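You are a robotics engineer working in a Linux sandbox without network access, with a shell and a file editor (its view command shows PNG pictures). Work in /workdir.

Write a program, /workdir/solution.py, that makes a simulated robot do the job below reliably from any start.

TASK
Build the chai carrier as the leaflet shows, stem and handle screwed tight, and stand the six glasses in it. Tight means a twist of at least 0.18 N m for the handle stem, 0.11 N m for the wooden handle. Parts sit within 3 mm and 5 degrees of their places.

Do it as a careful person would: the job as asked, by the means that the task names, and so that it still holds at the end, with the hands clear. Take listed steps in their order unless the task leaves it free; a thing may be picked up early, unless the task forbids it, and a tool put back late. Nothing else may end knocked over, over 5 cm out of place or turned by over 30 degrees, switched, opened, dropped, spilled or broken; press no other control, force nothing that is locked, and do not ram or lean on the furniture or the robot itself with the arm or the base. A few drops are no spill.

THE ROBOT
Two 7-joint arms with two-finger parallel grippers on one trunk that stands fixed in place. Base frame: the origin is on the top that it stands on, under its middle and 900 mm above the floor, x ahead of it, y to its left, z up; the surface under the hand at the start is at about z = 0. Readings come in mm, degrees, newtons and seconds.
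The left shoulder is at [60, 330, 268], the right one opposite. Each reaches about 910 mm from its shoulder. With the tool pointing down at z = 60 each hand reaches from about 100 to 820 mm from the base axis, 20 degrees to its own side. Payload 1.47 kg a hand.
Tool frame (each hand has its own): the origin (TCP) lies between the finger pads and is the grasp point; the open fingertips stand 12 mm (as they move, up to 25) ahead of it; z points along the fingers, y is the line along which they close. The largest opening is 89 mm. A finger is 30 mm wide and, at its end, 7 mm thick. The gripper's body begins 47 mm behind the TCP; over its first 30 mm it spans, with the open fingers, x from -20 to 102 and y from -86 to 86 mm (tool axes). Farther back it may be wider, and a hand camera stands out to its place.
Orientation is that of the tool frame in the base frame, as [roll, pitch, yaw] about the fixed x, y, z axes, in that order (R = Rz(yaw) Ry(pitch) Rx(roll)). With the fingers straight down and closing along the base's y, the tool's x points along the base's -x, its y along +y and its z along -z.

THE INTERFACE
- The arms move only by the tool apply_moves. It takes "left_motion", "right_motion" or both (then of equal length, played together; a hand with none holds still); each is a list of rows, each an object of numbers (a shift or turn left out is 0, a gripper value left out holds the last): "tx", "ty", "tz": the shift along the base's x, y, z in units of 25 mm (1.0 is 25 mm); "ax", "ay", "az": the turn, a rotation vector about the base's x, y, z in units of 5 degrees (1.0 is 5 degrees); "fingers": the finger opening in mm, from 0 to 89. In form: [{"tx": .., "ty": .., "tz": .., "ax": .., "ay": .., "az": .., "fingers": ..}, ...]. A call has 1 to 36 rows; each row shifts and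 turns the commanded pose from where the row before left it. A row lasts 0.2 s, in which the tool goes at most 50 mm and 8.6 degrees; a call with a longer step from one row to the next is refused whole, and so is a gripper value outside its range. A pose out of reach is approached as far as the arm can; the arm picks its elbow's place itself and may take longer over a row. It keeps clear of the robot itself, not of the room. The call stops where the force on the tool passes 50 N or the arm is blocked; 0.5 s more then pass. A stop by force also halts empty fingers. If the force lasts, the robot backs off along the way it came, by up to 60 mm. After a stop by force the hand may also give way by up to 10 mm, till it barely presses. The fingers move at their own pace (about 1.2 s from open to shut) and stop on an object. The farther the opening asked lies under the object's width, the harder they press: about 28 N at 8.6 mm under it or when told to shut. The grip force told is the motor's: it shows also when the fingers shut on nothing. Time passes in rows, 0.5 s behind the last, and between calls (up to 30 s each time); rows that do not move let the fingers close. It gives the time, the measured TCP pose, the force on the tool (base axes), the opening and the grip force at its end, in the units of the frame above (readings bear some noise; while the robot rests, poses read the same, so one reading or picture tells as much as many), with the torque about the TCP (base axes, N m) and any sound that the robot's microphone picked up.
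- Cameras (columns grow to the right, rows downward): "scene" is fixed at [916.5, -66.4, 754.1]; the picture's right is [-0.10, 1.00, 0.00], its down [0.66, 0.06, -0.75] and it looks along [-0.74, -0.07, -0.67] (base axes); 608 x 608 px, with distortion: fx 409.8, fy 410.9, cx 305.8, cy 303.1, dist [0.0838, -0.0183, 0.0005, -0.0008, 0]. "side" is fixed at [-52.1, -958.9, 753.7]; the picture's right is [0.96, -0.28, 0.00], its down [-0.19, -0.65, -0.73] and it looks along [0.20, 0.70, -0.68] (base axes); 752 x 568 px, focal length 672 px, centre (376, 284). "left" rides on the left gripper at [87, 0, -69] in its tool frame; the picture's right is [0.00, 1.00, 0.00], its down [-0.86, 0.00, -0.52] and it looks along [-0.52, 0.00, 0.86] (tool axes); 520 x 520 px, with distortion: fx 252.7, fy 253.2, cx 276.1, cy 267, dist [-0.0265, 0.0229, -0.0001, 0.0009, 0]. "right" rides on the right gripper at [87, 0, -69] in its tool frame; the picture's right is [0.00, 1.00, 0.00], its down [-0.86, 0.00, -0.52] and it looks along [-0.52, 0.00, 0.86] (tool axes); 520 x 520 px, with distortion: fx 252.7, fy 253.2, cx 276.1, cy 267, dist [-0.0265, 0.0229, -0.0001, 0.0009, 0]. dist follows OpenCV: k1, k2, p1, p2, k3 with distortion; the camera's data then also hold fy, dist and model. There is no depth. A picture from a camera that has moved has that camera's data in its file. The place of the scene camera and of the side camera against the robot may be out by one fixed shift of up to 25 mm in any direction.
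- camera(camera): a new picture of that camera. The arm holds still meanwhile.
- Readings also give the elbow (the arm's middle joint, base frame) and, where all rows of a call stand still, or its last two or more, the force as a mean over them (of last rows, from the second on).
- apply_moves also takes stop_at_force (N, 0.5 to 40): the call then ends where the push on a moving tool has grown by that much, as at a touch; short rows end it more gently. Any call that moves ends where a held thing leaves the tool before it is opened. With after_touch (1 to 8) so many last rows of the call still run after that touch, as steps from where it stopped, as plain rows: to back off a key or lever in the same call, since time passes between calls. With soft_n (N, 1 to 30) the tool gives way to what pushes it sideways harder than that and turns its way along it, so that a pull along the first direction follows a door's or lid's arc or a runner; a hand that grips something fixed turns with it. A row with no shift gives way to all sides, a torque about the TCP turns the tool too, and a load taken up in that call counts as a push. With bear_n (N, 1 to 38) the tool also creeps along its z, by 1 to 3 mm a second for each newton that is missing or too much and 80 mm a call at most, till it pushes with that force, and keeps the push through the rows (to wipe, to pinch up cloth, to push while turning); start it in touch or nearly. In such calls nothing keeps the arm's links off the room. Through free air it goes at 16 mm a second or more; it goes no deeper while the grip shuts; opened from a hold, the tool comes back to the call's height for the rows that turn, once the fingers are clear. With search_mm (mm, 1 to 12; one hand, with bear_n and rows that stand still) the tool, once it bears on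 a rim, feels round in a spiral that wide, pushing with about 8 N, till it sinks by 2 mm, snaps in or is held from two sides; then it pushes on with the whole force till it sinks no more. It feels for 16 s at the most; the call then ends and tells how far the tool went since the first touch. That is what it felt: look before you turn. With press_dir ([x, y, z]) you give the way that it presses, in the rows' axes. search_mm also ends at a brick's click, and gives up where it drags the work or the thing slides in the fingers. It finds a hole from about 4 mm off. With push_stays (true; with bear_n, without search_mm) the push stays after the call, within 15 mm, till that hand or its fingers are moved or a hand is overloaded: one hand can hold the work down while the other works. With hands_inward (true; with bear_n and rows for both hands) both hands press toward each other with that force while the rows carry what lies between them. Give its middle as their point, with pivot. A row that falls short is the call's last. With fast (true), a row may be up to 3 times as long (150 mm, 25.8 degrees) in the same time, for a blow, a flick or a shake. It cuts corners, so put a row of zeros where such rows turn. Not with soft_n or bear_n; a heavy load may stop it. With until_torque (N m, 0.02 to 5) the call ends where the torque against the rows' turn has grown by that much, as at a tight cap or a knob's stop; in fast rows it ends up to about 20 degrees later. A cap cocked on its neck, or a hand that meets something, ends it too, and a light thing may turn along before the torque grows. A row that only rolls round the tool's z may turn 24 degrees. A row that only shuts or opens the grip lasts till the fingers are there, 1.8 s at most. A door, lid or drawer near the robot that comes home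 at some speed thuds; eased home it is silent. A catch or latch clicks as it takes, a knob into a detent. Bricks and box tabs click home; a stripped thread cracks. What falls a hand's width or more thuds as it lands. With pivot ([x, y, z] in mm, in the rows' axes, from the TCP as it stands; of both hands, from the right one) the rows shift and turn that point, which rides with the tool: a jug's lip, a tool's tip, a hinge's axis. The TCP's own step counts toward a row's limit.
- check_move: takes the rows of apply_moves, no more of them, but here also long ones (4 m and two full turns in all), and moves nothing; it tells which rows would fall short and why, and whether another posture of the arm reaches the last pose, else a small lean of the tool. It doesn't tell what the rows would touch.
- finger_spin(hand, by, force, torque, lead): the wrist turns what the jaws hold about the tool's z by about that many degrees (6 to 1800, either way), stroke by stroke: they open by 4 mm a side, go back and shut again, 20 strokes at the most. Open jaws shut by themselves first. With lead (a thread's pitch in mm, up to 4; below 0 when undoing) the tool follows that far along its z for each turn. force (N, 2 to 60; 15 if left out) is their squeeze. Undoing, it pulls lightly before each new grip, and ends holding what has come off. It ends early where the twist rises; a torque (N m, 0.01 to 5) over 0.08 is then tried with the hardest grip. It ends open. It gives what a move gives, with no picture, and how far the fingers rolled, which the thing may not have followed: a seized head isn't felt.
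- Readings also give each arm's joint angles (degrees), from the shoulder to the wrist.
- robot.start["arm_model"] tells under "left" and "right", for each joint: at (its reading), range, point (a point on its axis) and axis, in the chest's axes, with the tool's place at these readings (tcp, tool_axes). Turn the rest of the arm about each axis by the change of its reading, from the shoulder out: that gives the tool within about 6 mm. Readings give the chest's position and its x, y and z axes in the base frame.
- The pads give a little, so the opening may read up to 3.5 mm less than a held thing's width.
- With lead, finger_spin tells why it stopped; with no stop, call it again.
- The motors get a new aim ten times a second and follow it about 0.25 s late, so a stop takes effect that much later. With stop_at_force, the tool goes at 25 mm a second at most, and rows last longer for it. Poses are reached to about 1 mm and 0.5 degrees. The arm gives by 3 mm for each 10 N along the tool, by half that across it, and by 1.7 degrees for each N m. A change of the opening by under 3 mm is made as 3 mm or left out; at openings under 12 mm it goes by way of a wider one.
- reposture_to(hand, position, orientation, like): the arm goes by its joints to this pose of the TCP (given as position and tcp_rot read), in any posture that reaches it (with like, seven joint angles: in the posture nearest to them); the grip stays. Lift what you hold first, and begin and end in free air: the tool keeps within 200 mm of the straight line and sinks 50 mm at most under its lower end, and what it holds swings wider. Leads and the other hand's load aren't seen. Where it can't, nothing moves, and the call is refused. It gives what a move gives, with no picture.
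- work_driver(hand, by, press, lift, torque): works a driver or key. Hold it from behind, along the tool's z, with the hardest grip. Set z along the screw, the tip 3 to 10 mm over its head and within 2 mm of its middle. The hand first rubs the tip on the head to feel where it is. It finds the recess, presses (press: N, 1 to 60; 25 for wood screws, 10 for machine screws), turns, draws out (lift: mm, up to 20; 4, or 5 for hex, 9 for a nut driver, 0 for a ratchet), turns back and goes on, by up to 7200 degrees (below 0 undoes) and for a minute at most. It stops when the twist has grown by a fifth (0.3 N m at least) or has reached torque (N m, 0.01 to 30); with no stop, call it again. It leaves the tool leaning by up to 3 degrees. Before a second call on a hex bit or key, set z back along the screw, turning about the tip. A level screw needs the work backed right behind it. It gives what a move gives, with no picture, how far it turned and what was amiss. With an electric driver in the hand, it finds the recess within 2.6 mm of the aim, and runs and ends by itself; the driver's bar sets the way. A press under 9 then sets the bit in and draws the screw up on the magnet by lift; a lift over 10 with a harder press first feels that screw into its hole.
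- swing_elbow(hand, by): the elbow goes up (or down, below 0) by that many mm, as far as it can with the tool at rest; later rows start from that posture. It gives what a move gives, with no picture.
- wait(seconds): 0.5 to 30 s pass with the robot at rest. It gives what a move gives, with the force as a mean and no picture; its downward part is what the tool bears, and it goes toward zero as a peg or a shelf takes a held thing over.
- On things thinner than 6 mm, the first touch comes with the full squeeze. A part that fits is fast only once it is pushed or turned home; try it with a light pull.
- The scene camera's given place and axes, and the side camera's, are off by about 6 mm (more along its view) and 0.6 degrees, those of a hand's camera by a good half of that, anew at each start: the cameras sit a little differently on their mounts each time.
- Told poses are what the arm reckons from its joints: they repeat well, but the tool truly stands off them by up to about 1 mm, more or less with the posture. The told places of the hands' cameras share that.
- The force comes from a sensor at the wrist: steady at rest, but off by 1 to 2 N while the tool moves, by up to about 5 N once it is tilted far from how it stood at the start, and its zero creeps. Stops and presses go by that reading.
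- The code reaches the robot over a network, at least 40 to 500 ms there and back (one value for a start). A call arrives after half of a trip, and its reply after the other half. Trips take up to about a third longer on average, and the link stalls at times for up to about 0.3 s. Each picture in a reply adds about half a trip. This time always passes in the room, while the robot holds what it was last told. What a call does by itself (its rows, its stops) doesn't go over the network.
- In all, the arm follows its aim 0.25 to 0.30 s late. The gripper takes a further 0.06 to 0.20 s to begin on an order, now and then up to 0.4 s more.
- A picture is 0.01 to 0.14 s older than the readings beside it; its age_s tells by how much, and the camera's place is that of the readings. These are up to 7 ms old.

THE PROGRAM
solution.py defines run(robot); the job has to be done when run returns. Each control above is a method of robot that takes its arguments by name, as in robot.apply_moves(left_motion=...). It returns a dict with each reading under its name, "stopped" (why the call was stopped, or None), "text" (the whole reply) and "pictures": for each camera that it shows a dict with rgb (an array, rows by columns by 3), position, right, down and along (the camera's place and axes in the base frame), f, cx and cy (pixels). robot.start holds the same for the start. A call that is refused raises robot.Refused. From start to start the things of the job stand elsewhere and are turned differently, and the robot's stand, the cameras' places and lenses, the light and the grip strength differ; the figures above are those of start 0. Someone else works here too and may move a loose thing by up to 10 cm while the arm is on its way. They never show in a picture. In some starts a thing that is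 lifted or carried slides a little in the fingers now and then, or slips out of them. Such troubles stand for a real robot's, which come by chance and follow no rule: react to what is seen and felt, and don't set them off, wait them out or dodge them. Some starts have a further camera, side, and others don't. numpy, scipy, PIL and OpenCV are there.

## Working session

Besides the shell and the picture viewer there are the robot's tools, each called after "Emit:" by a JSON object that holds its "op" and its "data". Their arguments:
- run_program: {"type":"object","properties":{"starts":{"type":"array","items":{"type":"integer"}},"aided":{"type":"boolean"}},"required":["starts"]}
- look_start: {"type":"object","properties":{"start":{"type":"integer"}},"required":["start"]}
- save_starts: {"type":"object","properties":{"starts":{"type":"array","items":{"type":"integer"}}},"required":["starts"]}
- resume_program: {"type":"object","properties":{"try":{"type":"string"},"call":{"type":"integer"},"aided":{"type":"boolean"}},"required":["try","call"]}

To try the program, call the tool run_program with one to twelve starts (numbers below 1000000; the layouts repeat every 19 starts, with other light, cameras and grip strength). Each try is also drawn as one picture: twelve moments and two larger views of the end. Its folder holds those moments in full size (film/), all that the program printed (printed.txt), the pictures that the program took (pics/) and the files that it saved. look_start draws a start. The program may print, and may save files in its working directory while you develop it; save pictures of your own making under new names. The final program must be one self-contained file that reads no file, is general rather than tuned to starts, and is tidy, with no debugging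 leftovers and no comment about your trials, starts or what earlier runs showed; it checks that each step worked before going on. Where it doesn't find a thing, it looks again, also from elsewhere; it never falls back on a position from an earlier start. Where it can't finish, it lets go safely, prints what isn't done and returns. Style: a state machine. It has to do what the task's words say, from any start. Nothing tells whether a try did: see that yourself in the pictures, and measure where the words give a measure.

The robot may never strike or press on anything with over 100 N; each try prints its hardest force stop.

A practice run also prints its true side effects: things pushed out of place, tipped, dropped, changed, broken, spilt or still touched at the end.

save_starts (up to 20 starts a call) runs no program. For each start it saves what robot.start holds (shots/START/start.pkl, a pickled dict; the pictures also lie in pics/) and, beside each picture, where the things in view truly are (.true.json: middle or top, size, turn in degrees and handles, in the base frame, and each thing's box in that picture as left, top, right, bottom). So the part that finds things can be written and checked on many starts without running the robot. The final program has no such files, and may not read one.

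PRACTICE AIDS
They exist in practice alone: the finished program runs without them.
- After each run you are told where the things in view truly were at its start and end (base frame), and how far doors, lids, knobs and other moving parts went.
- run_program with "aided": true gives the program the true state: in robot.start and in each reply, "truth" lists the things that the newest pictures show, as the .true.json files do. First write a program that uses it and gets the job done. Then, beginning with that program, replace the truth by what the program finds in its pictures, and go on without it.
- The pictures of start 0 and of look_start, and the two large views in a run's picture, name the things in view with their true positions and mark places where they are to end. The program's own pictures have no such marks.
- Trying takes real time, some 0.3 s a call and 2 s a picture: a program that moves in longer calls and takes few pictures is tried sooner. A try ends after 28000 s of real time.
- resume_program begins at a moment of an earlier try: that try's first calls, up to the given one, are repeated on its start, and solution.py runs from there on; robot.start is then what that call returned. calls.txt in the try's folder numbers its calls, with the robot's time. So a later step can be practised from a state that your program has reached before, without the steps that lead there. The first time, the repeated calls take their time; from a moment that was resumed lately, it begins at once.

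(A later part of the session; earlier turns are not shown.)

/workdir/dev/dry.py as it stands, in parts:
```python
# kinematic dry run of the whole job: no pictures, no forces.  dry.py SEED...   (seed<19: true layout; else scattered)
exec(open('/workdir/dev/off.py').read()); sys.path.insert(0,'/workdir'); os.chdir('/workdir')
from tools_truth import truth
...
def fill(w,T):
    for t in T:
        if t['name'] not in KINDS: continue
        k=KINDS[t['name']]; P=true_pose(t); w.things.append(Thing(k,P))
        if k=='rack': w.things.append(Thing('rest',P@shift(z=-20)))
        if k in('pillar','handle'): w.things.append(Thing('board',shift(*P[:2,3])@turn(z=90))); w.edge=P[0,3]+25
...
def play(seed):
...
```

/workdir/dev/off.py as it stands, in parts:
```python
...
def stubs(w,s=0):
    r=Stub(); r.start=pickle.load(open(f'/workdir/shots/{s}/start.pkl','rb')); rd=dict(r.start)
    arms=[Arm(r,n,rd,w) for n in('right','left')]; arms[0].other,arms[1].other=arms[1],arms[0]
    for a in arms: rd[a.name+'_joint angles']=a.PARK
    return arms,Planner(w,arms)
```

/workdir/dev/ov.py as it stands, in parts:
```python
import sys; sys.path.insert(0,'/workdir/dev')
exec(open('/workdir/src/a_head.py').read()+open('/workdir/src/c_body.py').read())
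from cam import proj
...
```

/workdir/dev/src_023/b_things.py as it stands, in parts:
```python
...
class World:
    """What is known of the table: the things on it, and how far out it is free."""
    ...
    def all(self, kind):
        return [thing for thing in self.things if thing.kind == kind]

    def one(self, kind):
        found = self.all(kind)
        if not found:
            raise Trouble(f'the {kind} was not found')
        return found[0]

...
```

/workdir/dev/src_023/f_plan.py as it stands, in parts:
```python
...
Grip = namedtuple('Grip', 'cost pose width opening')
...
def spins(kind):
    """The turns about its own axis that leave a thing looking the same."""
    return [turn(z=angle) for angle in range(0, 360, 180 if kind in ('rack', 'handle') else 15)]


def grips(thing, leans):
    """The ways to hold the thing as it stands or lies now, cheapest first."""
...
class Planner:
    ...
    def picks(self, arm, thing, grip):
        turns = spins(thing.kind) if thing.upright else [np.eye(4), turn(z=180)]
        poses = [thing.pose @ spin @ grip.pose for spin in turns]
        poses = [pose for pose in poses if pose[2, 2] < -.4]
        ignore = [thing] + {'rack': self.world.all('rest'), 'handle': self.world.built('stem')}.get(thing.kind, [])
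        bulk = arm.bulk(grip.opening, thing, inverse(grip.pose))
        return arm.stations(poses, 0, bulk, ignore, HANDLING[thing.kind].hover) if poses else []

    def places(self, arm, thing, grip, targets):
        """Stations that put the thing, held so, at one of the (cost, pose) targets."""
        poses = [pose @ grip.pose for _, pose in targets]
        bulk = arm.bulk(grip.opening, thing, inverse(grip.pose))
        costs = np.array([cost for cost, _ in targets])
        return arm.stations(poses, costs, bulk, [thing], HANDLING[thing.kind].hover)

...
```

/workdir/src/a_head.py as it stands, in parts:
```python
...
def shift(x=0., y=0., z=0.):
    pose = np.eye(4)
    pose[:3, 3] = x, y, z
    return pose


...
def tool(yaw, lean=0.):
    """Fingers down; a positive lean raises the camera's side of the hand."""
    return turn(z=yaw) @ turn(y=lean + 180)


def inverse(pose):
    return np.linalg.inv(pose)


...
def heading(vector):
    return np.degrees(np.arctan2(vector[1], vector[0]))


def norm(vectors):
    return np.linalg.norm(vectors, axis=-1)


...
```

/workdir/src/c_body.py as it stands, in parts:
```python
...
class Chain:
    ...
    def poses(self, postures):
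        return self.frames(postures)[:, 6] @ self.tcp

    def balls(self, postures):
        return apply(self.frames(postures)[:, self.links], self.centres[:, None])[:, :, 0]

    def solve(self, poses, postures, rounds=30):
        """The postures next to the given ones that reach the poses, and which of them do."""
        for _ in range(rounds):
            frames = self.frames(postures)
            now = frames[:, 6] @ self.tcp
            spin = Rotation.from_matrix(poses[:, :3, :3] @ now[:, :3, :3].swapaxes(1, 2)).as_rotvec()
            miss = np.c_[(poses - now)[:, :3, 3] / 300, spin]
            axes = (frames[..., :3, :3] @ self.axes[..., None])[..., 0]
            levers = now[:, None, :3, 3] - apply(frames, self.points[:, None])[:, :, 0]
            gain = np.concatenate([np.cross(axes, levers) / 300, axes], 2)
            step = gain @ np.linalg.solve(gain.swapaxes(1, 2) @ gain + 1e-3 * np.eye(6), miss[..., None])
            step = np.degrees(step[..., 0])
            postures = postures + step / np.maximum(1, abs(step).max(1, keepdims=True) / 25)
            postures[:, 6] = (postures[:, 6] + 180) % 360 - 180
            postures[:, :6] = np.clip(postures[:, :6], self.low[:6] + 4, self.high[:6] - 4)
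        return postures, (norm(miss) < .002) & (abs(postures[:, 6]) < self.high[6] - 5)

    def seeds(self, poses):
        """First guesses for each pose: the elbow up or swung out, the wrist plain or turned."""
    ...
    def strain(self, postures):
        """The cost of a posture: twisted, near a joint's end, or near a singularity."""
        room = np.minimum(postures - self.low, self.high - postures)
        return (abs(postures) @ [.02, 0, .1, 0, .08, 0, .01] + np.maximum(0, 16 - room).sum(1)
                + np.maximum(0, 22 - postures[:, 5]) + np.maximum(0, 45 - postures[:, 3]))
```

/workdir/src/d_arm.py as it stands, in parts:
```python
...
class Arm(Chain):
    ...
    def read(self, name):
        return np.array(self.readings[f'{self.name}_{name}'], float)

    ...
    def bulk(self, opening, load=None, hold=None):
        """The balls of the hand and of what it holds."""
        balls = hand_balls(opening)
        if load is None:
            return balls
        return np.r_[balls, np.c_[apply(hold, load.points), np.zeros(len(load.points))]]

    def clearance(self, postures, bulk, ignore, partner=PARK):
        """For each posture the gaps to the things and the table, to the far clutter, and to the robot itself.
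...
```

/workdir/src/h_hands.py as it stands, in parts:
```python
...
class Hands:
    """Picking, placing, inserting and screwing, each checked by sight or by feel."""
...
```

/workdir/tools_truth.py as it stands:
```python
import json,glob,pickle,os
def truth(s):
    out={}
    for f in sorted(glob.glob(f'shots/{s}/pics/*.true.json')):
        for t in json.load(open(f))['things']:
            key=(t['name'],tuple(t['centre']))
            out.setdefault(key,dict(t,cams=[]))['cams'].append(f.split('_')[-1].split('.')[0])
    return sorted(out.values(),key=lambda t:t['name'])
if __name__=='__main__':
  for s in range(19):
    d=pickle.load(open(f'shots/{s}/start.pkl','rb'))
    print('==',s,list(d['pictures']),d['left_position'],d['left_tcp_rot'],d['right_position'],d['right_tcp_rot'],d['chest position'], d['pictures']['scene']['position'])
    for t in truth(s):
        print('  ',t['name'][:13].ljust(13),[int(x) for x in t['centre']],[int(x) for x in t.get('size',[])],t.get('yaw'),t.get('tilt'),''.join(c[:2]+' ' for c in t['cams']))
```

```bash
cd /workdir && export OMP_NUM_THREADS=1 OPENBLAS_NUM_THREADS=1; cat > /tmp/p.py <<'E'
__name__='x'
exec(open('/workdir/dev/dry.py').read())
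V=1
r0=Arm.route; n=[0]
def route(s,goal,detour):
    t=time.time()
    try: return r0(s,goal,detour)
    except Refusal:
        Q=np.linspace(s.posture,goal,12); print('  ','ROUTE',s.posture,goal,s.poses(Q[-1:])[0][:3,2:].T,'\n',s.clearance(Q,s.bulk(s.opening,s.load,s.hold),[s.load],s.other.posture).T); n[0]+=1
        if n[0]>3: sys.exit()
        raise
Arm.route=route
play(int(sys.argv[1]))
E
timeout 500 python /tmp/p.py 0 2>&1 | cut -c1-170 | tail -24
```

```text
   put pillar[ 202. -318.]
   grasp rack[ 235. -527.] right cost 25 grip 0 [-48. -14.  -0. 171.  -0.  23.  53.]
   put rack[ 274. -200.]
   grasp stem[ 420. -199.]_ right cost 96 grip 22 [ 22.  11.  -0. 142.  -1.  28. -34.]
   ROUTE [ 22. -10.   0. 133.  -1.  59. -35.] [112.  45.  -1.  87. -50. 125. 145.] [[  1.  -0.  -0.]
 [ 97.  97. 200.]] 
 [[ 50.  50.  50.  50.  50.  50.  50.  45.  36.  36.  50.  50.]
 [ -5.   5.  19.  37.  50.  50.  50.  50.  50.  50.  50.  50.]
 [ 51.  51.  51.  51.  51.  51.  28. -30. -43. -58. -12.  36.]]
   ROUTE [ 22. -10.   0. 133.  -1.  59. -35.] [104.  44.   0.  89. -56. 121. 143.] [[  1.  -0.  -0.]
 [157. 112. 200.]] 
 [[ 50.  50.  50.  50.  50.  50.  50.  50.  49.  48.  50.  50.]
 [ -5.   2.  12.  25.  40.  50.  50.  50.  50.  50.  50.  50.]
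 [ 51.  51.  51.  51.  51.  51.  51.  -4. -39. -62. -41.  -7.]]
   ROUTE [ 22. -10.   0. 133.  -1.  59. -35.] [146.  38. -50. 121. -63.  75. 141.] [[  1.   0.  -0.]
 [215. 135. 200.]] 
 [[ 50.  50.  50.  47.  29.  15.  13.   7.  18.  35.  24.  50.]
 [ -5.   1.  12.  24.  39.  50.  50.  50.  50.  50.  50.  50.]
 [ 51.  51.  51.  51.  51.  51.  51.  51.  10. -41. -61.  -7.]]
   ROUTE [ 22. -10.   0. 133.  -1.  59. -35.] [153.  35. -47. 124. -58.  82. 142.] [[  1.   0.  -0.]
 [155. 105. 200.]] 
 [[ 50.  50.  50.  41.  24.  21.  19.  11.  22.  13.  35.  50.]
 [ -5.   8.  26.  46.  50.  50.  50.  50.  50.  50.  50.  50.]
 [ 51.  51.  51.  51.  51.  51.  51.  28. -25. -72. -20.  14.]]
```

```bash
cd /workdir && export OMP_NUM_THREADS=1 OPENBLAS_NUM_THREADS=1; cat > /tmp/p.py <<'E'
__name__='x'
exec(open('/workdir/dev/dry.py').read())
V=1
def sa(s,t,*a):
    global W,P; W=s.world; P=s.planner
    rack=W.one('rack'); base=W.one('base'); print('  ',rack.pose,base.pose,W.one('rest').pose)
    for g in grips(rack,())[:3]:
        for arm in P.arms:
            pk=P.picks(arm,rack,g); pl=P.places(arm,rack,g,[(0,base.pose@shift(z=56)@sp) for sp in spins('rack')])
            print('  ',g.pose[:3,3],arm.name,[(round(x.cost),x.posture) for x in pk],[(round(x.cost),x.posture) for x in pl])
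    arm=P.arms[0]; g=grips(rack,())[0]
    for sp in spins('rack'):
      for pose in (rack.pose@sp@g.pose,base.pose@shift(z=56)@sp@g.pose):
        q,ok=arm.solve(np.repeat(pose[None],5,0),arm.seeds(pose[None])[0]); print('  ',np.c_[q,ok,arm.clearance(q,arm.bulk(60,rack,inverse(g.pose)),[rack]+W.all('rest'))])
    sys.exit()
Hands.set_aside=sa
play(int(sys.argv[1]))
E
timeout 500 python /tmp/p.py 1 2>&1 | cut -c1-200 | tail -50
```

```text
   grasp base[206. -33.] right cost 11 grip 0 [ 64.  -9.  -0. 157.  -0.  32.  -3.]
   put base[218. -33.]
   grasp pillar[ 429. -180.] right cost 25 grip 0 [ 22.   5.  -0. 144.  -0.  31. -98.]
   put pillar[ 332. -111.]
   grasp pillar[ 429. -220.] right cost 25 grip 0 [  17.    3.   -0.  146.   -0.   30. -103.]
   put pillar[340.  33.]
   grasp pillar[ 429. -260.] right cost 33 grip 0 [  11.    2.   -0.  148.   -0.   30. -109.]
   put pillar[104.  45.]
   grasp pillar[ 429. -300.] right cost 33 grip 0 [  5.   1.   0. 149.  -0.  30. 140.]
   put pillar[ 96. -99.]
   [[  -0.    1.    0.  222.]
 [  -1.   -0.    0. -336.]
 [   0.    0.    1.   20.]
 [   0.    0.    0.    1.]] [[ -1.  -0.   0. 218.]
 [  0.  -1.   0. -33.]
 [  0.   0.   1.  -0.]
 [  0.   0.   0.   1.]] [[  -0.    1.    0.  222.]
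 [  -1.   -0.    0. -336.]
 [   0.    0.    1.    0.]
 [   0.    0.    0.    1.]]
   [ 0.  0. 14.] right [] [(8, array([ 62., -22.,   0., 149.,  -0.,  53.,  65.])), (10, array([  62.,  -22.,   -0.,  149.,   -0.,   53., -115.]))]
   [ 0.  0. 14.] left [] [(9, array([ 67., -10.,  -0., 138.,  -0.,  52.,  63.])), (10, array([  67.,  -10.,    0.,  138.,   -0.,   52., -116.]))]
   [-78.   0.  14.] right [] [(7, array([ 51., -14.,   0., 141.,  -0.,  52.,  54.])), (59, array([  75.,  -27.,   -0.,  153.,   -0.,   55., -102.]))]
   [-78.   0.  14.] left [] [(8, array([ 57.,  -2.,  -0., 130.,  -0.,  53.,  54.])), (60, array([  77.,  -15.,    0.,  143.,   -0.,   52., -106.]))]
   [78.  0. 14.] right [] [(7, array([ 75., -27.,   0., 153.,  -0.,  55.,  78.])), (9, array([  51.,  -14.,   -0.,  141.,   -0.,   52., -126.]))]
   [78.  0. 14.] left [] [(9, array([ 77., -15.,  -0., 143.,  -0.,  52.,  74.])), (9, array([  57.,   -2.,    0.,  130.,   -0.,   53., -126.]))]
   [[  -2.  -89.   -0.  177.   -0.   72.  -91.    0.   50.   50.   22.]
 [  16.  -70.  -57.  177.  -61.   66.  -64.    0.   45.   50.   29.]
 [ -20.  -70.   57.  177.   61.   66. -118.    0.   24.   50.  -42.]
 [  -7.  -77.   37.  177.   40.   66. -105.    0.   50.   50.   -8.]
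 [   3.  -77.  -37.  177.  -40.   66.  -77.    0.   50.   50.   32.]]
   [[ 62.  -8.   0. 156.  -0.  32.  65.   1.   8.  50.  26.]
 [105. -11. -45. 155. -14.  33.  75.   1.   8.  50.  26.]
 [ 19. -11.  45. 155.  14.  33.  55.   1.   8.  50.  26.]
 [ 42.  -8.  21. 156.   5.  32.  61.   1.   8.  50.  26.]
 [ 72.  -8. -11. 156.  -3.  32.  67.   1.   8.  50.  26.]]
   [[ -2. -89.  -0. 177.  -0.  72.  89.   0.  50.  50.  22.]
 [ 16. -70. -57. 177. -61.  66. 116.   0.  45.  50.  29.]
 [-20. -70.  57. 177.  61.  66.  62.   0.  24.  50. -42.]
 [ -7. -77.  37. 177.  40.  66.  75.   0.  50.  50.  -8.]
 [  3. -77. -37. 177. -40.  66. 103.   0.  50.  50.  32.]]
   [[  62.   -8.   -0.  156.   -0.   32. -115.    1.    8.   50.   26.]
 [ 105.  -11.  -45.  155.  -14.   33. -105.    1.    8.   50.   26.]
 [  19.  -11.   45.  155.   14.   33. -125.    1.    8.   50.   26.]
 [  42.   -8.   21.  156.    5.   32. -119.    1.    8.   50.   26.]
 [  72.   -8.  -11.  156.   -3.   32. -113.    1.    8.   50.   26.]]
```

```bash
cd /workdir && export OMP_NUM_THREADS=1 OPENBLAS_NUM_THREADS=1; python - <<'E'
def sub(f,a,b,n=1):
    s=open(f).read(); assert s.count(a)>=1,(f,a); open(f,'w').write(s.replace(a,b) if n==0 else s.replace(a,b,n))
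sub('src/c_body.py','''        for _ in range(rounds):
            frames''','''        low, high, held = self.low + 4, self.high - 4, np.zeros(postures.shape, bool)
        low[6], high[6] = -180, 180
        for _ in range(rounds):
            frames''')
sub('src/c_body.py','''            step = gain @ np.linalg.solve(gain.swapaxes(1, 2) @ gain + 1e-3 * np.eye(6), miss[..., None])
            step = np.degrees(step[..., 0])
''','''            gain[held] *= .2
            step = gain @ np.linalg.solve(gain.swapaxes(1, 2) @ gain + 1e-3 * np.eye(6), miss[..., None])
            step = np.degrees(step[..., 0]) * np.where(held, .2, 1)
''')
sub('src/c_body.py','''            postures[:, :6] = np.clip(postures[:, :6], self.low[:6] + 4, self.high[:6] - 4)
''','''            postures, held = np.clip(postures, low, high), (postures < low + 1) | (postures > high - 1)
''')
E
cat > /tmp/p.py <<'E'
exec(open('/workdir/dev/off.py').read())
w=World(); arms,P=stubs(w); a=arms[0]; print(a.low,a.high); rng=np.random.default_rng(0); np.set_printoptions(precision=0)
for r in (130,145,162,180,200,220,240):
  for z in (34,170):
    pose=shift(60+r,-330,z)@tool(90); q=rng.uniform(a.low.clip(-120),a.high.clip(max=170),(600,7)); q[:,1]=rng.uniform(-60,90,600)
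    q,ok=a.solve(np.repeat(pose[None],600,0),q,60); q=q[ok]
    if not len(q): print(r,z,'none'); continue
    c=a.clearance(q,a.bulk(60),[]); s=a.strain(q)+8*np.maximum(0,-c[:,2]); o=np.argsort(s)[:2]
    q2,ok2=a.solve(np.repeat(pose[None],5,0),a.seeds(pose[None])[0])
    print(r,z,ok.sum(),ok2.sum(),*[(q[i],c[i,2].round(),s[i].round()) for i in o])
E
python /tmp/p.py
```

```text
[-175. -116. -175.   -3. -175.  -95. -175.] [175. 118. 175. 181. 175. 178. 175.]
130 34 109 0 (array([ 51., -15., -39., 169., 158., -25., -57.]), np.float64(-33.0), np.float64(332.0)) (array([ 52., -15., -40., 169., 157., -25., -55.]), np.float64(-33.0), np.float64(332.0))
130 170 429 5 (array([ -1., -86.,   1., 176.,   1.,  90.,  89.]), np.float64(-33.0), np.float64(276.0)) (array([ -3., -86.,   2., 176.,   2.,  90.,  88.]), np.float64(-33.0), np.float64(276.0))
145 34 106 0 (array([ 56., -12., -46., 165., 159., -25., -59.]), np.float64(-18.0), np.float64(209.0)) (array([ 53., -12., -44., 165., 160., -24., -62.]), np.float64(-18.0), np.float64(210.0))
145 170 436 5 (array([  1., -80.,  -1., 175.,  -1.,  85.,  91.]), np.float64(-18.0), np.float64(154.0)) (array([ -2., -80.,   2., 175.,   2.,  85.,  88.]), np.float64(-18.0), np.float64(155.0))
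162 34 109 0 (array([ 78., -16., -64., 164., 147., -27., -46.]), np.float64(-1.0), np.float64(77.0)) (array([ 78., -16., -64., 164., 147., -27., -45.]), np.float64(-1.0), np.float64(77.0))
162 170 423 5 (array([  0., -73.,  -0., 174.,  -0.,  79.,  90.]), np.float64(-1.0), np.float64(17.0)) (array([  1., -73.,  -1., 174.,  -1.,  79.,  91.]), np.float64(-1.0), np.float64(17.0))
180 34 143 0 (array([ 86., -11., -75., 159., 155., -26., -57.]), np.float64(17.0), np.float64(70.0)) (array([ -84.,  -10.,   75.,  159., -158.,  -25., -119.]), np.float64(4.0), np.float64(70.0))
180 170 438 5 (array([ -0., -66.,   0., 172.,   0.,  74.,  90.]), np.float64(17.0), np.float64(8.0)) (array([  0., -66.,  -0., 172.,  -0.,  74.,  90.]), np.float64(17.0), np.float64(8.0))
200 34 304 0 (array([ 46., -57., -72., 177., -71.,  58., 133.]), np.float64(27.0), np.float64(27.0)) (array([ 46., -57., -72., 177., -71.,  58., 133.]), np.float64(27.0), np.float64(27.0))
200 170 443 5 (array([ -0., -59.,   0., 169.,   0.,  70.,  90.]), np.float64(37.0), np.float64(5.0)) (array([  1., -59.,  -1., 169.,  -1.,  70.,  91.]), np.float64(37.0), np.float64(5.0))
220 34 346 2 (array([ 28., -28., -41., 177., -38.,  31., 114.]), np.float64(28.0), np.float64(21.0)) (array([ 28., -28., -41., 177., -38.,  31., 114.]), np.float64(28.0), np.float64(21.0))
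220 170 423 5 (array([ -1., -52.,   1., 167.,   1.,  65.,  89.]), np.float64(51.0), np.float64(3.0)) (array([  1., -52.,  -1., 167.,  -1.,  65.,  91.]), np.float64(51.0), np.float64(3.0))
240 34 399 5 (array([  0., -19.,  -0., 175.,  -0.,  24.,  90.]), np.float64(28.0), np.float64(11.0)) (array([  0., -19.,  -0., 175.,  -0.,  24.,  90.]), np.float64(28.0), np.float64(11.0))
240 170 436 5 (array([ -0., -46.,   0., 164.,   0.,  62.,  90.]), np.float64(51.0), np.float64(1.0)) (array([ -0., -46.,   0., 164.,   0.,  62.,  90.]), np.float64(51.0), np.float64(1.0))
```

```bash
cd /workdir && export OMP_NUM_THREADS=1 OPENBLAS_NUM_THREADS=1; cat > /tmp/p.py <<'E'
__name__='x'
exec(open('/workdir/dev/dry.py').read())
for s in range(19):
    w=World(); fill(w,truth(s)); arms,P=stubs(w,s); rack=w.one('rack'); out=[]
    for lean in (0,15,-15,25,-25):
        g=Grip(0,shift(z=14)@tool(0,lean),42,60)
        out.append([round(p[0].cost) if p else None for arm in arms for p in [P.picks(arm,rack,g)]])
    print(s,rack.place,round(heading(rack.pose[:,0])),round(norm((rack.place-arms[0].shoulder)[:2])),out)
    if s==1:
        arm=arms[1]; g=grips(rack,())[0]
        for sp in spins('rack'):
          for z in (0,136):
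            pose=shift(z=z)@rack.pose@sp@g.pose
            q,ok=arm.solve(np.repeat(pose[None],5,0),arm.seeds(pose[None])[0]); print('  ',np.c_[q,ok,arm.clearance(q,arm.bulk(60,rack,inverse(g.pose)),[rack]+w.all('rest'))][:3])
E
python /tmp/p.py; python dev/layouts.py >/dev/null
```

```text
0 [ 235. -527.   20.] -101 263 [[11, None], [9, None], [6, None], [9, None], [7, None]]
1 [ 222. -336.   20.] -91 162 [[None, None], [None, None], [None, None], [None, None], [None, None]]
   [[ 76.  57.  -0.  63.  -0.  60. 165.   1.  13.  50. -42.]
 [ 90.  59. -24.  62.  23.  62. 155.   1.  13.  50. -48.]
 [ 59.  61.  31.  62. -30.  64. 179.   0.  13.  50. -42.]]
   [[ 76.  50.  -0.  53.  -0.  77. 165.   1.  50.  50. -53.]
 [ 90.  53. -30.  52.  24.  80. 156.   1.  50.  50. -53.]
 [ 62.  53.  30.  52. -24.  80. 175.   0.  50.  50. -53.]]
   [[ 76.  57.  -0.  63.  -0.  60. -15.   1.  13.  50. -42.]
 [ 90.  59. -24.  62.  23.  62. -25.   1.  13.  50. -48.]
 [ 63.  59.  24.  62. -23.  63.  -4.   1.  13.  50. -42.]]
   [[ 76.  50.  -0.  53.  -0.  77. -15.   1.  50.  50. -53.]
 [ 90.  53. -30.  52.  24.  80. -24.   1.  50.  50. -53.]
 [ 62.  53.  30.  52. -24.  80.  -5.   1.  50.  50. -53.]]
2 [ 133. -550.   20.] -99 232 [[17, None], [12, None], [6, None], [18, None], [6, None]]
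3 [ 257. -343.   20.] -103 197 [[None, None], [28, None], [26, None], [19, None], [17, None]]
4 [ 246. -407.   20.] -92 201 [[None, None], [20, None], [18, None], [15, None], [12, None]]
5 [ 243. -347.   20.] -69 184 [[None, None], [137, None], [132, None], [16, None], [14, None]]
6 [ 239. -436.   20.] -107 208 [[None, None], [20, None], [18, None], [15, None], [13, 89]]
7 [ 253. -496.   20.] -89 255 [[13, None], [9, None], [6, None], [9, None], [6, None]]
8 [ 225. -536.   20.] -110 264 [[11, None], [9, None], [7, None], [9, None], [7, None]]
9 [ 221. -543.   20.] -100 267 [[10, None], [9, None], [6, None], [9, None], [6, None]]
10 [ 153. -533.   20.] -87 223 [[25, None], [14, None], [6, None], [21, None], [5, None]]
11 [ 236. -521.   20.] -90 260 [[12, None], [8, None], [6, None], [11, None], [6, None]]
12 [ 267. -524.   20.] -79 284 [[7, None], [8, None], [6, None], [13, None], [6, None]]
13 [ 263. -414.   20.] -97 220 [[26, None], [17, None], [16, None], [13, 82], [11, 44]]
14 [ 262. -394.   20.] -98 212 [[None, None], [21, 121], [20, 124], [16, 127], [14, 129]]
15 [ 211. -417.   20.] -94 174 [[None, None], [None, None], [None, None], [18, None], [16, None]]
16 [ 245. -421.   20.] -80 206 [[None, None], [16, None], [14, None], [10, None], [7, None]]
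17 [ 144. -587.   20.] -60 270 [[9, None], [24, None], [5, None], [None, None], [5, None]]
18 [ 255. -385.   20.] -77 203 [[None, None], [18, None], [16, None], [12, None], [10, None]]
```

View /tmp/lay.png

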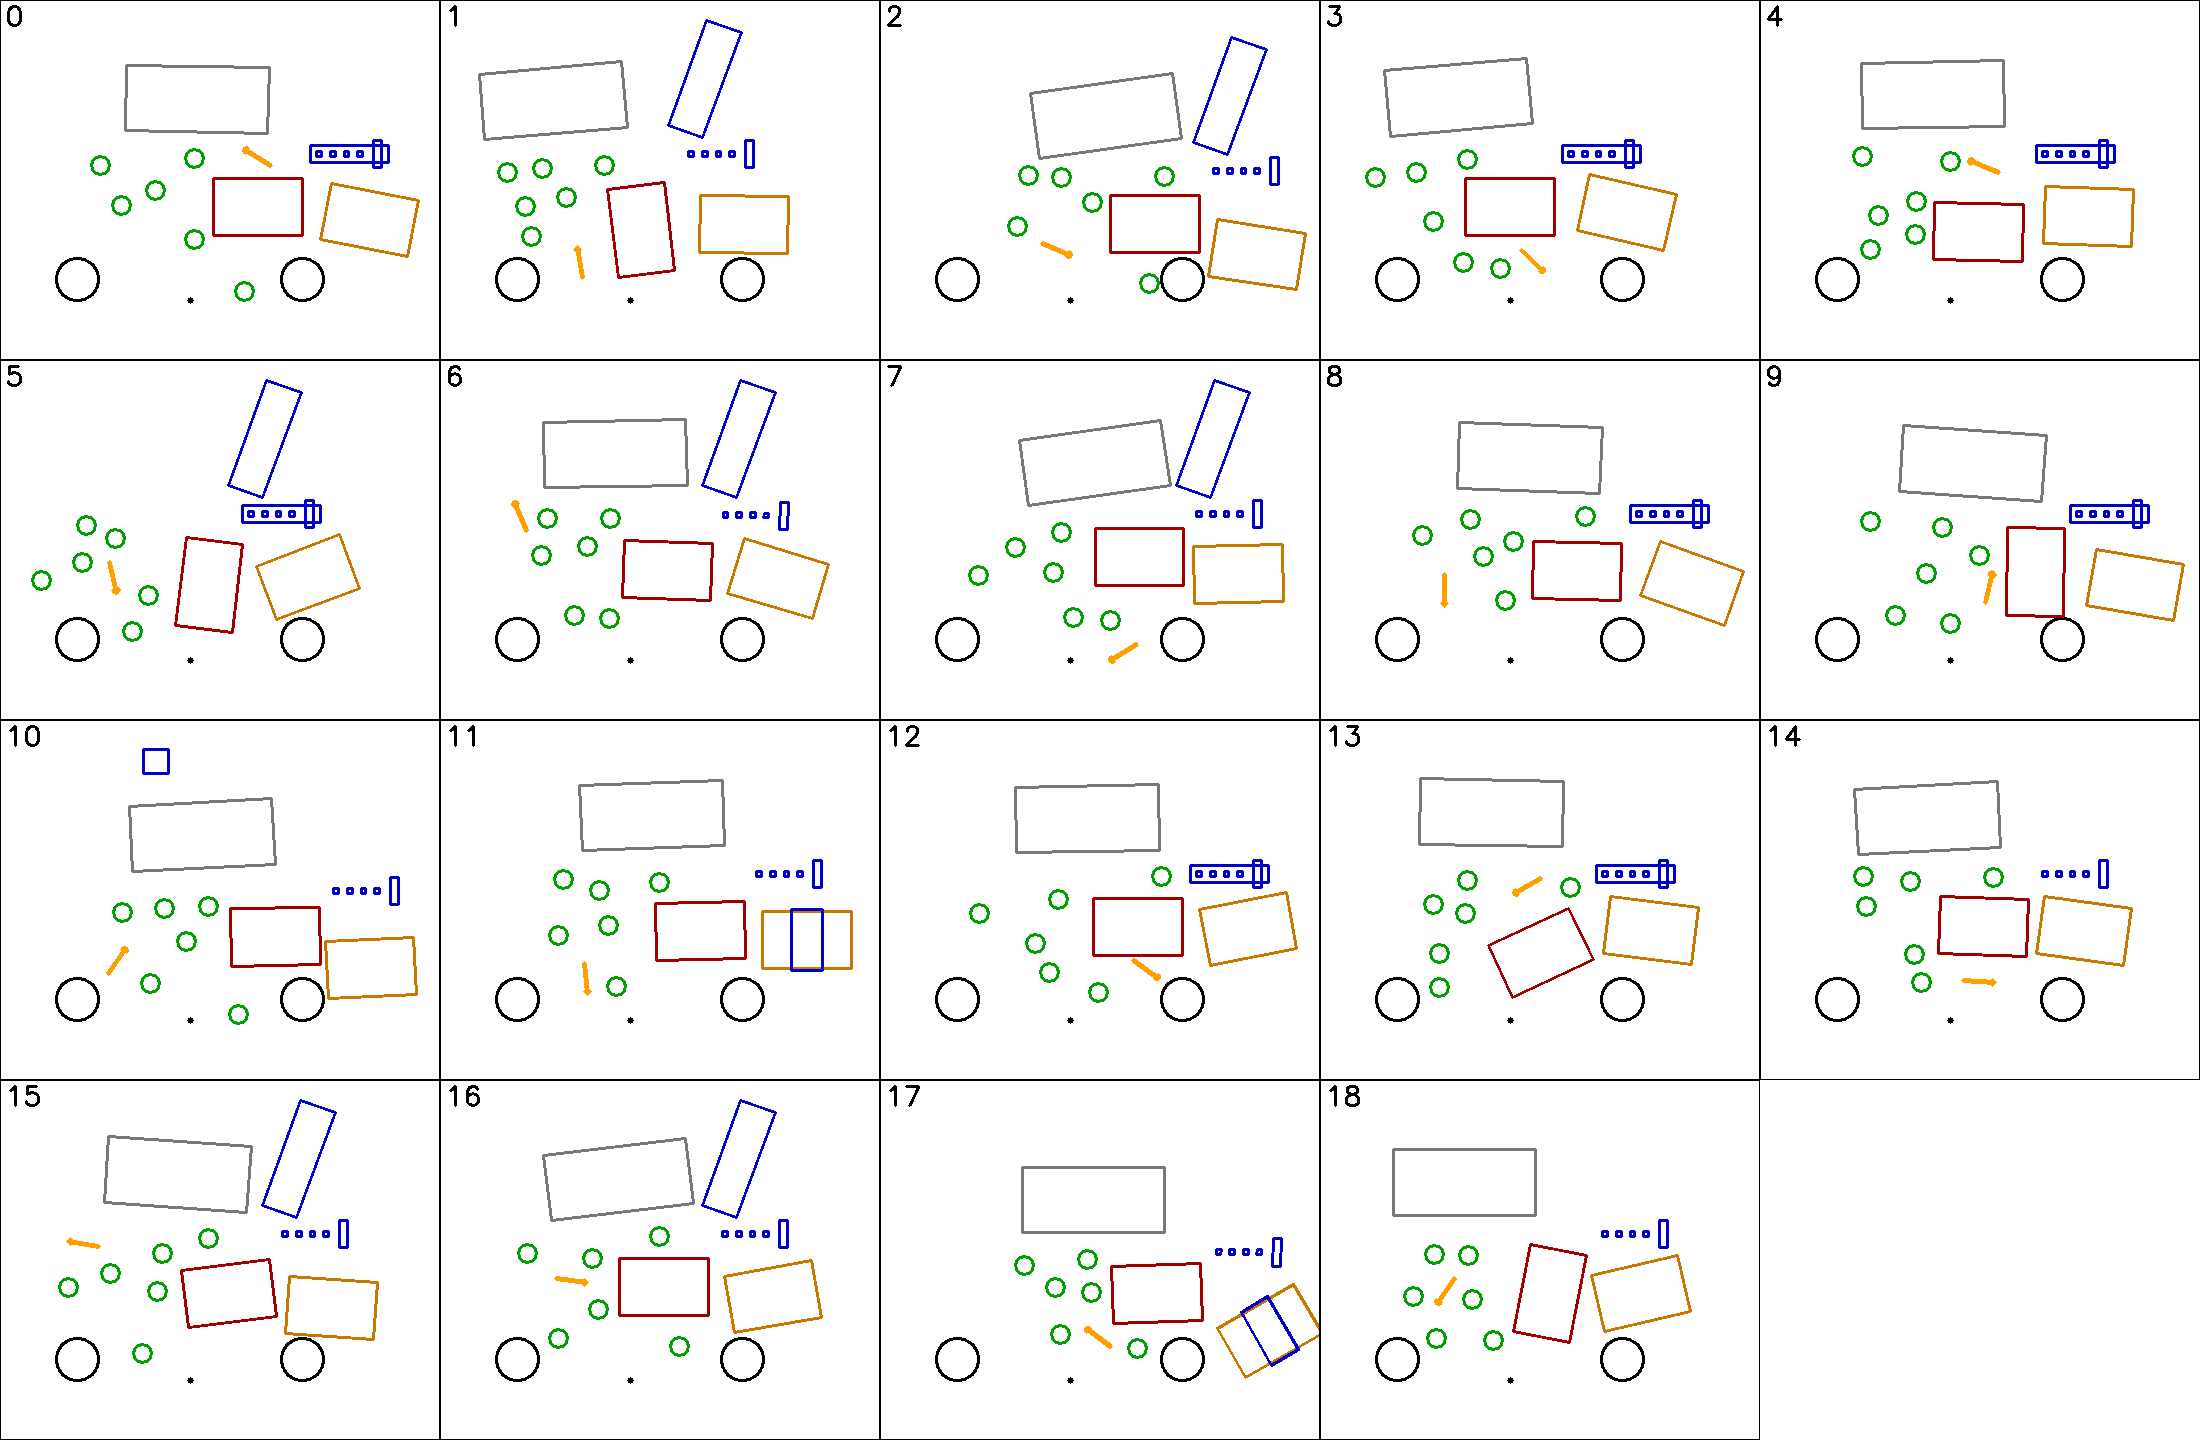

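```bash
cd /workdir && for s in 0 1 2 3 4 5 6 7 8 9 10 11; do echo "== $s"; awk '/fit_rack/{f=1} /start_thread/{f=0} f' runs/023_start$s/log.txt | grep "grasp\|inspect\|inserted\|TROUBLE" | head -7 | cut -c1-175; done
```

```text
== 0
 196.4 grasp rack[ 236. -528.   23.] plan(25,right,g0)
 199.9   picture 24 grasp
 207.0   grasped w 41.9 hold [-0.3  0.  13.8] F [ 0.5 -0.9  0.2] q [-45.7 -13.6  -3.5 170.5  -2.   23.   53.9]
 215.1   inspect  [-1.6  0.  13.4] w 41.6 true-est(tool) [ 1.6 -0.4  0.3] tilt 0 
 220.6   inserted off [0. 0.] F [ 0.4 -0.4 -1.2] T [0.06, 0.07, 0.01]
 224.4   inspect  [-1.3  0.  13. ] w 41.6 true-est(tool) [ 1.8 -0.5  1.3] tilt 1 
 229.1   inspect  [-1.5 -0.2 13.1] w 41.6 true-est(tool) [ 1.3 -0.5  0.3] tilt 1 
== 1
 189.1 grasp rack[ 221. -337.   23.] plan(75,right,g35)
 195.6   picture 25 grasp
 202.4   grasped w 31.5 hold [ 44.1 -39.   13.1] F [-0.4 -0.3  0.6] q [  51.5  -43.3  -64.6  176.5  -61.6   45.  -131.4]
 210.3   inspect  [ 44.1 -39.   13.1] w 31.9 true-est(tool) [-1.2  1.5 13.7] tilt 13 MISSED
 210.3   ORACLE inspect True [  1.5  -1.3 -13.6]
 212.5   inspect  [ 42.9 -37.5  26.8] w 31.9 true-est(tool) [ 0.3 -0.6 -0.4] tilt 13 
 217.8   inserted off [0. 0.] F [-0.2 -0.2  0.6] T [0.14, 0.14, 0.02]
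== 2
== 3
 178.3 grasp rack[ 256. -344.   23.] plan(56,right,g25)
 181.2   picture 25 grasp
 187.8   grasped w 41.6 hold [-77.9   0.   13.8] F [0.5 0.  1.1] q [ 50.8 -30.2 -49.9 175.9 -45.1  33.  -32.2]
 194.3   inspect  [-78.2  -0.2  13.5] w 41.6 true-est(tool) [ 0.5  0.4 -0.1] tilt 0 
 200.0   inserted off [0. 0.] F [ 0.3 -0.2 -0.9] T [0.12, 0.04, 0.0]
 203.8   inserted off [0. 0.] F [ 0.6  0.  -0.8] T [0.06, 0.04, 0.03]
== 4
 182.7 grasp rack[ 245. -407.   23.] plan(48,right,g25)
 187.5   picture 24 grasp
 194.2   grasped w 41.6 hold [-77.7   0.   13.4] F [0.5 0.2 0.5] q [-38.  -19.5  -3.1 175.4  -2.9  24.2  54.1]
 201.6   inspect  [-77.7   0.   13.4] w 41.6 true-est(tool) [-0.4  1.5  0.8] tilt 0 
 206.5   inserted off [0. 0.] F [-0.2  0.3 -1.1] T [0.05, -0.02, 0.01]
 209.9   inserted off [0. 0.] F [-0.1 -0.1 -0.8] T [0.1, 0.01, 0.02]
== 5
 187.4 grasp rack[ 244. -347.   23.] plan(49,right,g25)
 191.9   picture 25 grasp
 198.7   grasped w 41.6 hold [-78.1   0.   13.8] F [-0.1  0.1  0.7] q [-25.3 -21.6   3.6 176.9   3.2  24.9  44.9]
 206.7   inspect  [-78.1   0.   13.8] w 41.6 true-est(tool) [-0.1 -0.6  0.5] tilt 0 
 212.7   inserted off [0. 0.] F [ 0.1  0.  -0.6] T [-0.01, -0.06, 0.0]
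 216.5   inserted off [0. 0.] F [ 0.   0.2 -0.5] T [-0.05, -0.06, 0.01]
== 6
 187.2 grasp rack[ 238. -436.   23.] plan(48,right,g25)
 191.7   picture 24 grasp
 198.5   grasped w 41.5 hold [-78.1   0.   13.4] F [0.  0.6 0.3] q [-47.  -19.6  -2.9 175.6  -2.4  23.9  59.2]
 206.8   inspect  [-78.1   0.   13.4] w 41.5 true-est(tool) [0.6 0.7 0.3] tilt 0 
 212.7   inserted off [0. 0.] F [-0.7  0.2 -1.2] T [0.07, -0.1, -0.02]
 216.4   inserted off [0. 0.] F [-0.2  0.3 -1.2] T [0.04, -0.04, 0.0]
== 7
 182.9 grasp rack[ 253. -497.   23.] plan(22,right,g0)
 185.8   picture 24 grasp
 192.5   grasped w 42.0 hold [-0.2  0.  14.3] F [-0.2 -0.5  0.5] q [-42.8 -15.7   2.4 172.2   1.8  23.5  46.2]
 199.4   inspect  [-0.2  0.  14.3] w 41.6 true-est(tool) [ 0.6  0.7 -0.2] tilt 0 
 204.5   inserted off [0. 0.] F [-0.1 -0.3 -0.7] T [0.03, -0.02, -0.01]
 208.1   inserted off [0. 0.] F [ 0.1  0.2 -0.5] T [-0.03, -0.02, 0.03]
== 8
 216.4 grasp rack[ 226. -535.   23.] plan(27,right,g0)
 220.5   picture 24 grasp
 228.7   grasped w 42.0 hold [-0.1  0.  13.6] F [0.5 0.6 0. ] q [-48.9 -13.5  -2.7 170.3  -1.4  23.4  59.8]
 237.8   inspect  [ 1.4 -0.4 13.5] w 41.7 true-est(tool) [-0.9  0.1  0.7] tilt 0 
 244.2   inserted off [0. 0.] F [ 0.4  0.6 -1.3] T [-0.09, 0.07, -0.01]
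 248.7   inserted off [0. 0.] F [ 0.4  0.5 -1.4] T [-0.06, 0.06, 0.0]
== 9
 274.8 grasp rack[ 222. -542.   23.] plan(24,right,g0)
 280.0   picture 32 grasp
 287.3   grasped w 41.9 hold [-0.2  0.  13.4] F [0.5 0.1 0.2] q [-53.9 -12.9   1.5 169.8   0.6  23.1  46.5]
 294.9   inspect  [-0.2  0.  13.4] w 41.6 true-est(tool) [-0.  -0.3  0.3] tilt 0 
 300.5   inserted off [0. 0.] F [ 0.3 -0.5 -1. ] T [0.07, 0.05, 0.0]
 305.4   inspect  [ 0.7 -0.  18.6] w 41.9 true-est(tool) [-1.  -0.3  0.4] tilt 0 
 308.1   inserted off [0. 0.] F [ 0.2 -0.2 -1. ] T [0.03, 0.04, 0.0]
== 10
 178.8 grasp rack[ 153. -532.   23.] plan(45,right,g25)
 181.7   picture 24 grasp
 188.1   grasped w 42.0 hold [-78.3   0.   13.7] F [0.  0.2 0.4] q [-70.2  -7.4  -0.4 164.3  -0.1  23.1  16.3]
 198.3   inspect  [-78.3   0.   13.7] w 41.5 true-est(tool) [0.8 1.  0.4] tilt 0 
 203.2   inserted off [0. 0.] F [ 0.1 -0.1 -0.9] T [0.09, 0.02, 0.01]
 207.5   inspect  [-77.6   2.2  14.2] w 42.0 true-est(tool) [ 0.2 -1.5  0.2] tilt 1 
 209.5   inserted off [0. 0.] F [ 0.  -0.3 -1.1] T [0.12, -0.01, -0.05]
== 11
 180.7 grasp rack[ 235. -521.   23.] plan(29,right,g0)
 183.6   picture 24 grasp
 190.2   grasped w 42.1 hold [-0.3  0.  14.2] F [ 0.4  0.6 -0.3] q [-48.6 -14.8   1.4 171.3   0.9  23.6  42.1]
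 197.5   inspect  [-0.3  0.  14.2] w 41.7 true-est(tool) [ 0.7  0.6 -0.2] tilt 0 
 202.4   inserted off [0. 0.] F [-0.1  0.  -1.7] T [0.01, -0.02, 0.01]
 205.8   inserted off [0. 0.] F [ 0.   0.  -1.7] T [-0.02, 0.01, 0.03]
```

```bash
cd /workdir && export OMP_NUM_THREADS=1 OPENBLAS_NUM_THREADS=1; cat > /tmp/p.py <<'E'
__name__='x'
exec(open('/workdir/dev/dry.py').read())
w=World(); fill(w,truth(1)); arms,P=stubs(w,1); rack=w.one('rack'); R,L=arms
print(R.balls(R.PARK[None])[0], R.poses(R.PARK[None])[0][:3,3], L.balls(R.PARK[None])[0][:4])
q=np.array([[76,57,0,63,0,60,-15.],[76,50,0,53,0,77,-15.]])
for park in ([-88,-30,0,125,0,85,0],[-88,0,0,100,0,80,0],[-120,-10,0,125,0,65,0],[-150,-30,0,125,0,85,0],[-45,-50,0,125,0,85,0],[0,-70,0,125,0,85,0]):
    park=np.array(park,float); print(park,R.poses(park[None])[0][:3,2:].T.round(1),L.clearance(q,L.bulk(60),[rack],park)[:,2])
for x in (-78,78):
  for lean in (0,8,-8,12,-12,16,-16,20,-20):
    g=Grip(0,shift(x,0,14)@tool(0,lean),42,60); print(x,lean,[(round(p.cost),p.posture) for p in P.picks(R,rack,g)])
E
python /tmp/p.py
```

```text
[[  45. -331.  268.]
 [  45. -331.  208.]
 [ 128. -328.  268.]
 [ 127. -288.  337.]
 [  88. -264.  380.]
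 [  57. -243.  419.]
 [  56. -213.  471.]
 [  87. -228.  548.]
 [   2. -231.  548.]
 [  34. -304.  619.]
 [  61. -368.  614.]
 [  64. -427.  608.]
 [  30. -483.  604.]
 [  12. -529.  600.]
 [  14. -579.  595.]
 [  69. -577.  595.]
 [  71. -653.  598.]
 [  71. -653.  558.]] [  71. -653.  348.] [[ 45. 331. 268.]
 [ 45. 331. 208.]
 [128. 328. 268.]
 [127. 288. 337.]]
[-88. -30.   0. 125.   0.  85.   0.] [[   0.    0.   -1.]
 [  72. -653.  348.]] [-39. -49.]
[-88.   0.   0. 100.   0.  80.   0.] [[   0.    0.   -1.]
 [  77. -809.  331.]] [-39. -50.]
[-120.  -10.    0.  125.    0.   65.    0.] [[   0.    0.   -1.]
 [-150. -694.  244.]] [-26. -46.]
[-150.  -30.    0.  125.    0.   85.    0.] [[   0.   -0.   -1.]
 [-220. -492.  348.]] [-19. -62.]
[-45. -50.   0. 125.   0.  85.   0.] [[   0.   -0.   -1.]
 [ 255. -525.  454.]] [-35. -20.]
[  0. -70.   0. 125.   0.  85.   0.] [[   1.    0.   -1.]
 [ 256. -330.  537.]] [ 3. -9.]
-78 0 []
-78 8 []
-78 -8 []
-78 12 []
-78 -12 []
-78 16 []
-78 -16 [(26, array([ 70., -59., -27., 165., -31.,  87., -25.])), (129, array([-74., -58.,  27., 164.,  31.,  87.,  24.]))]
-78 20 []
-78 -20 [(18, array([-44., -48.,  -1., 164.,  14.,  78.,  41.])), (20, array([ 41., -50.,   1., 165., -14.,  79., -43.]))]
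78 0 []
78 8 []
78 -8 []
78 12 []
78 -12 []
78 16 [(32, array([ 70., -59., -27., 165., -31.,  87., 155.])), (135, array([ -74.,  -58.,   27.,  164.,   31.,   87., -156.]))]
78 -16 []
78 20 [(20, array([ -44.,  -48.,   -1.,  164.,   14.,   78., -139.])), (21, array([ 41., -50.,   1., 165., -14.,  79., 137.]))]
78 -20 []
```

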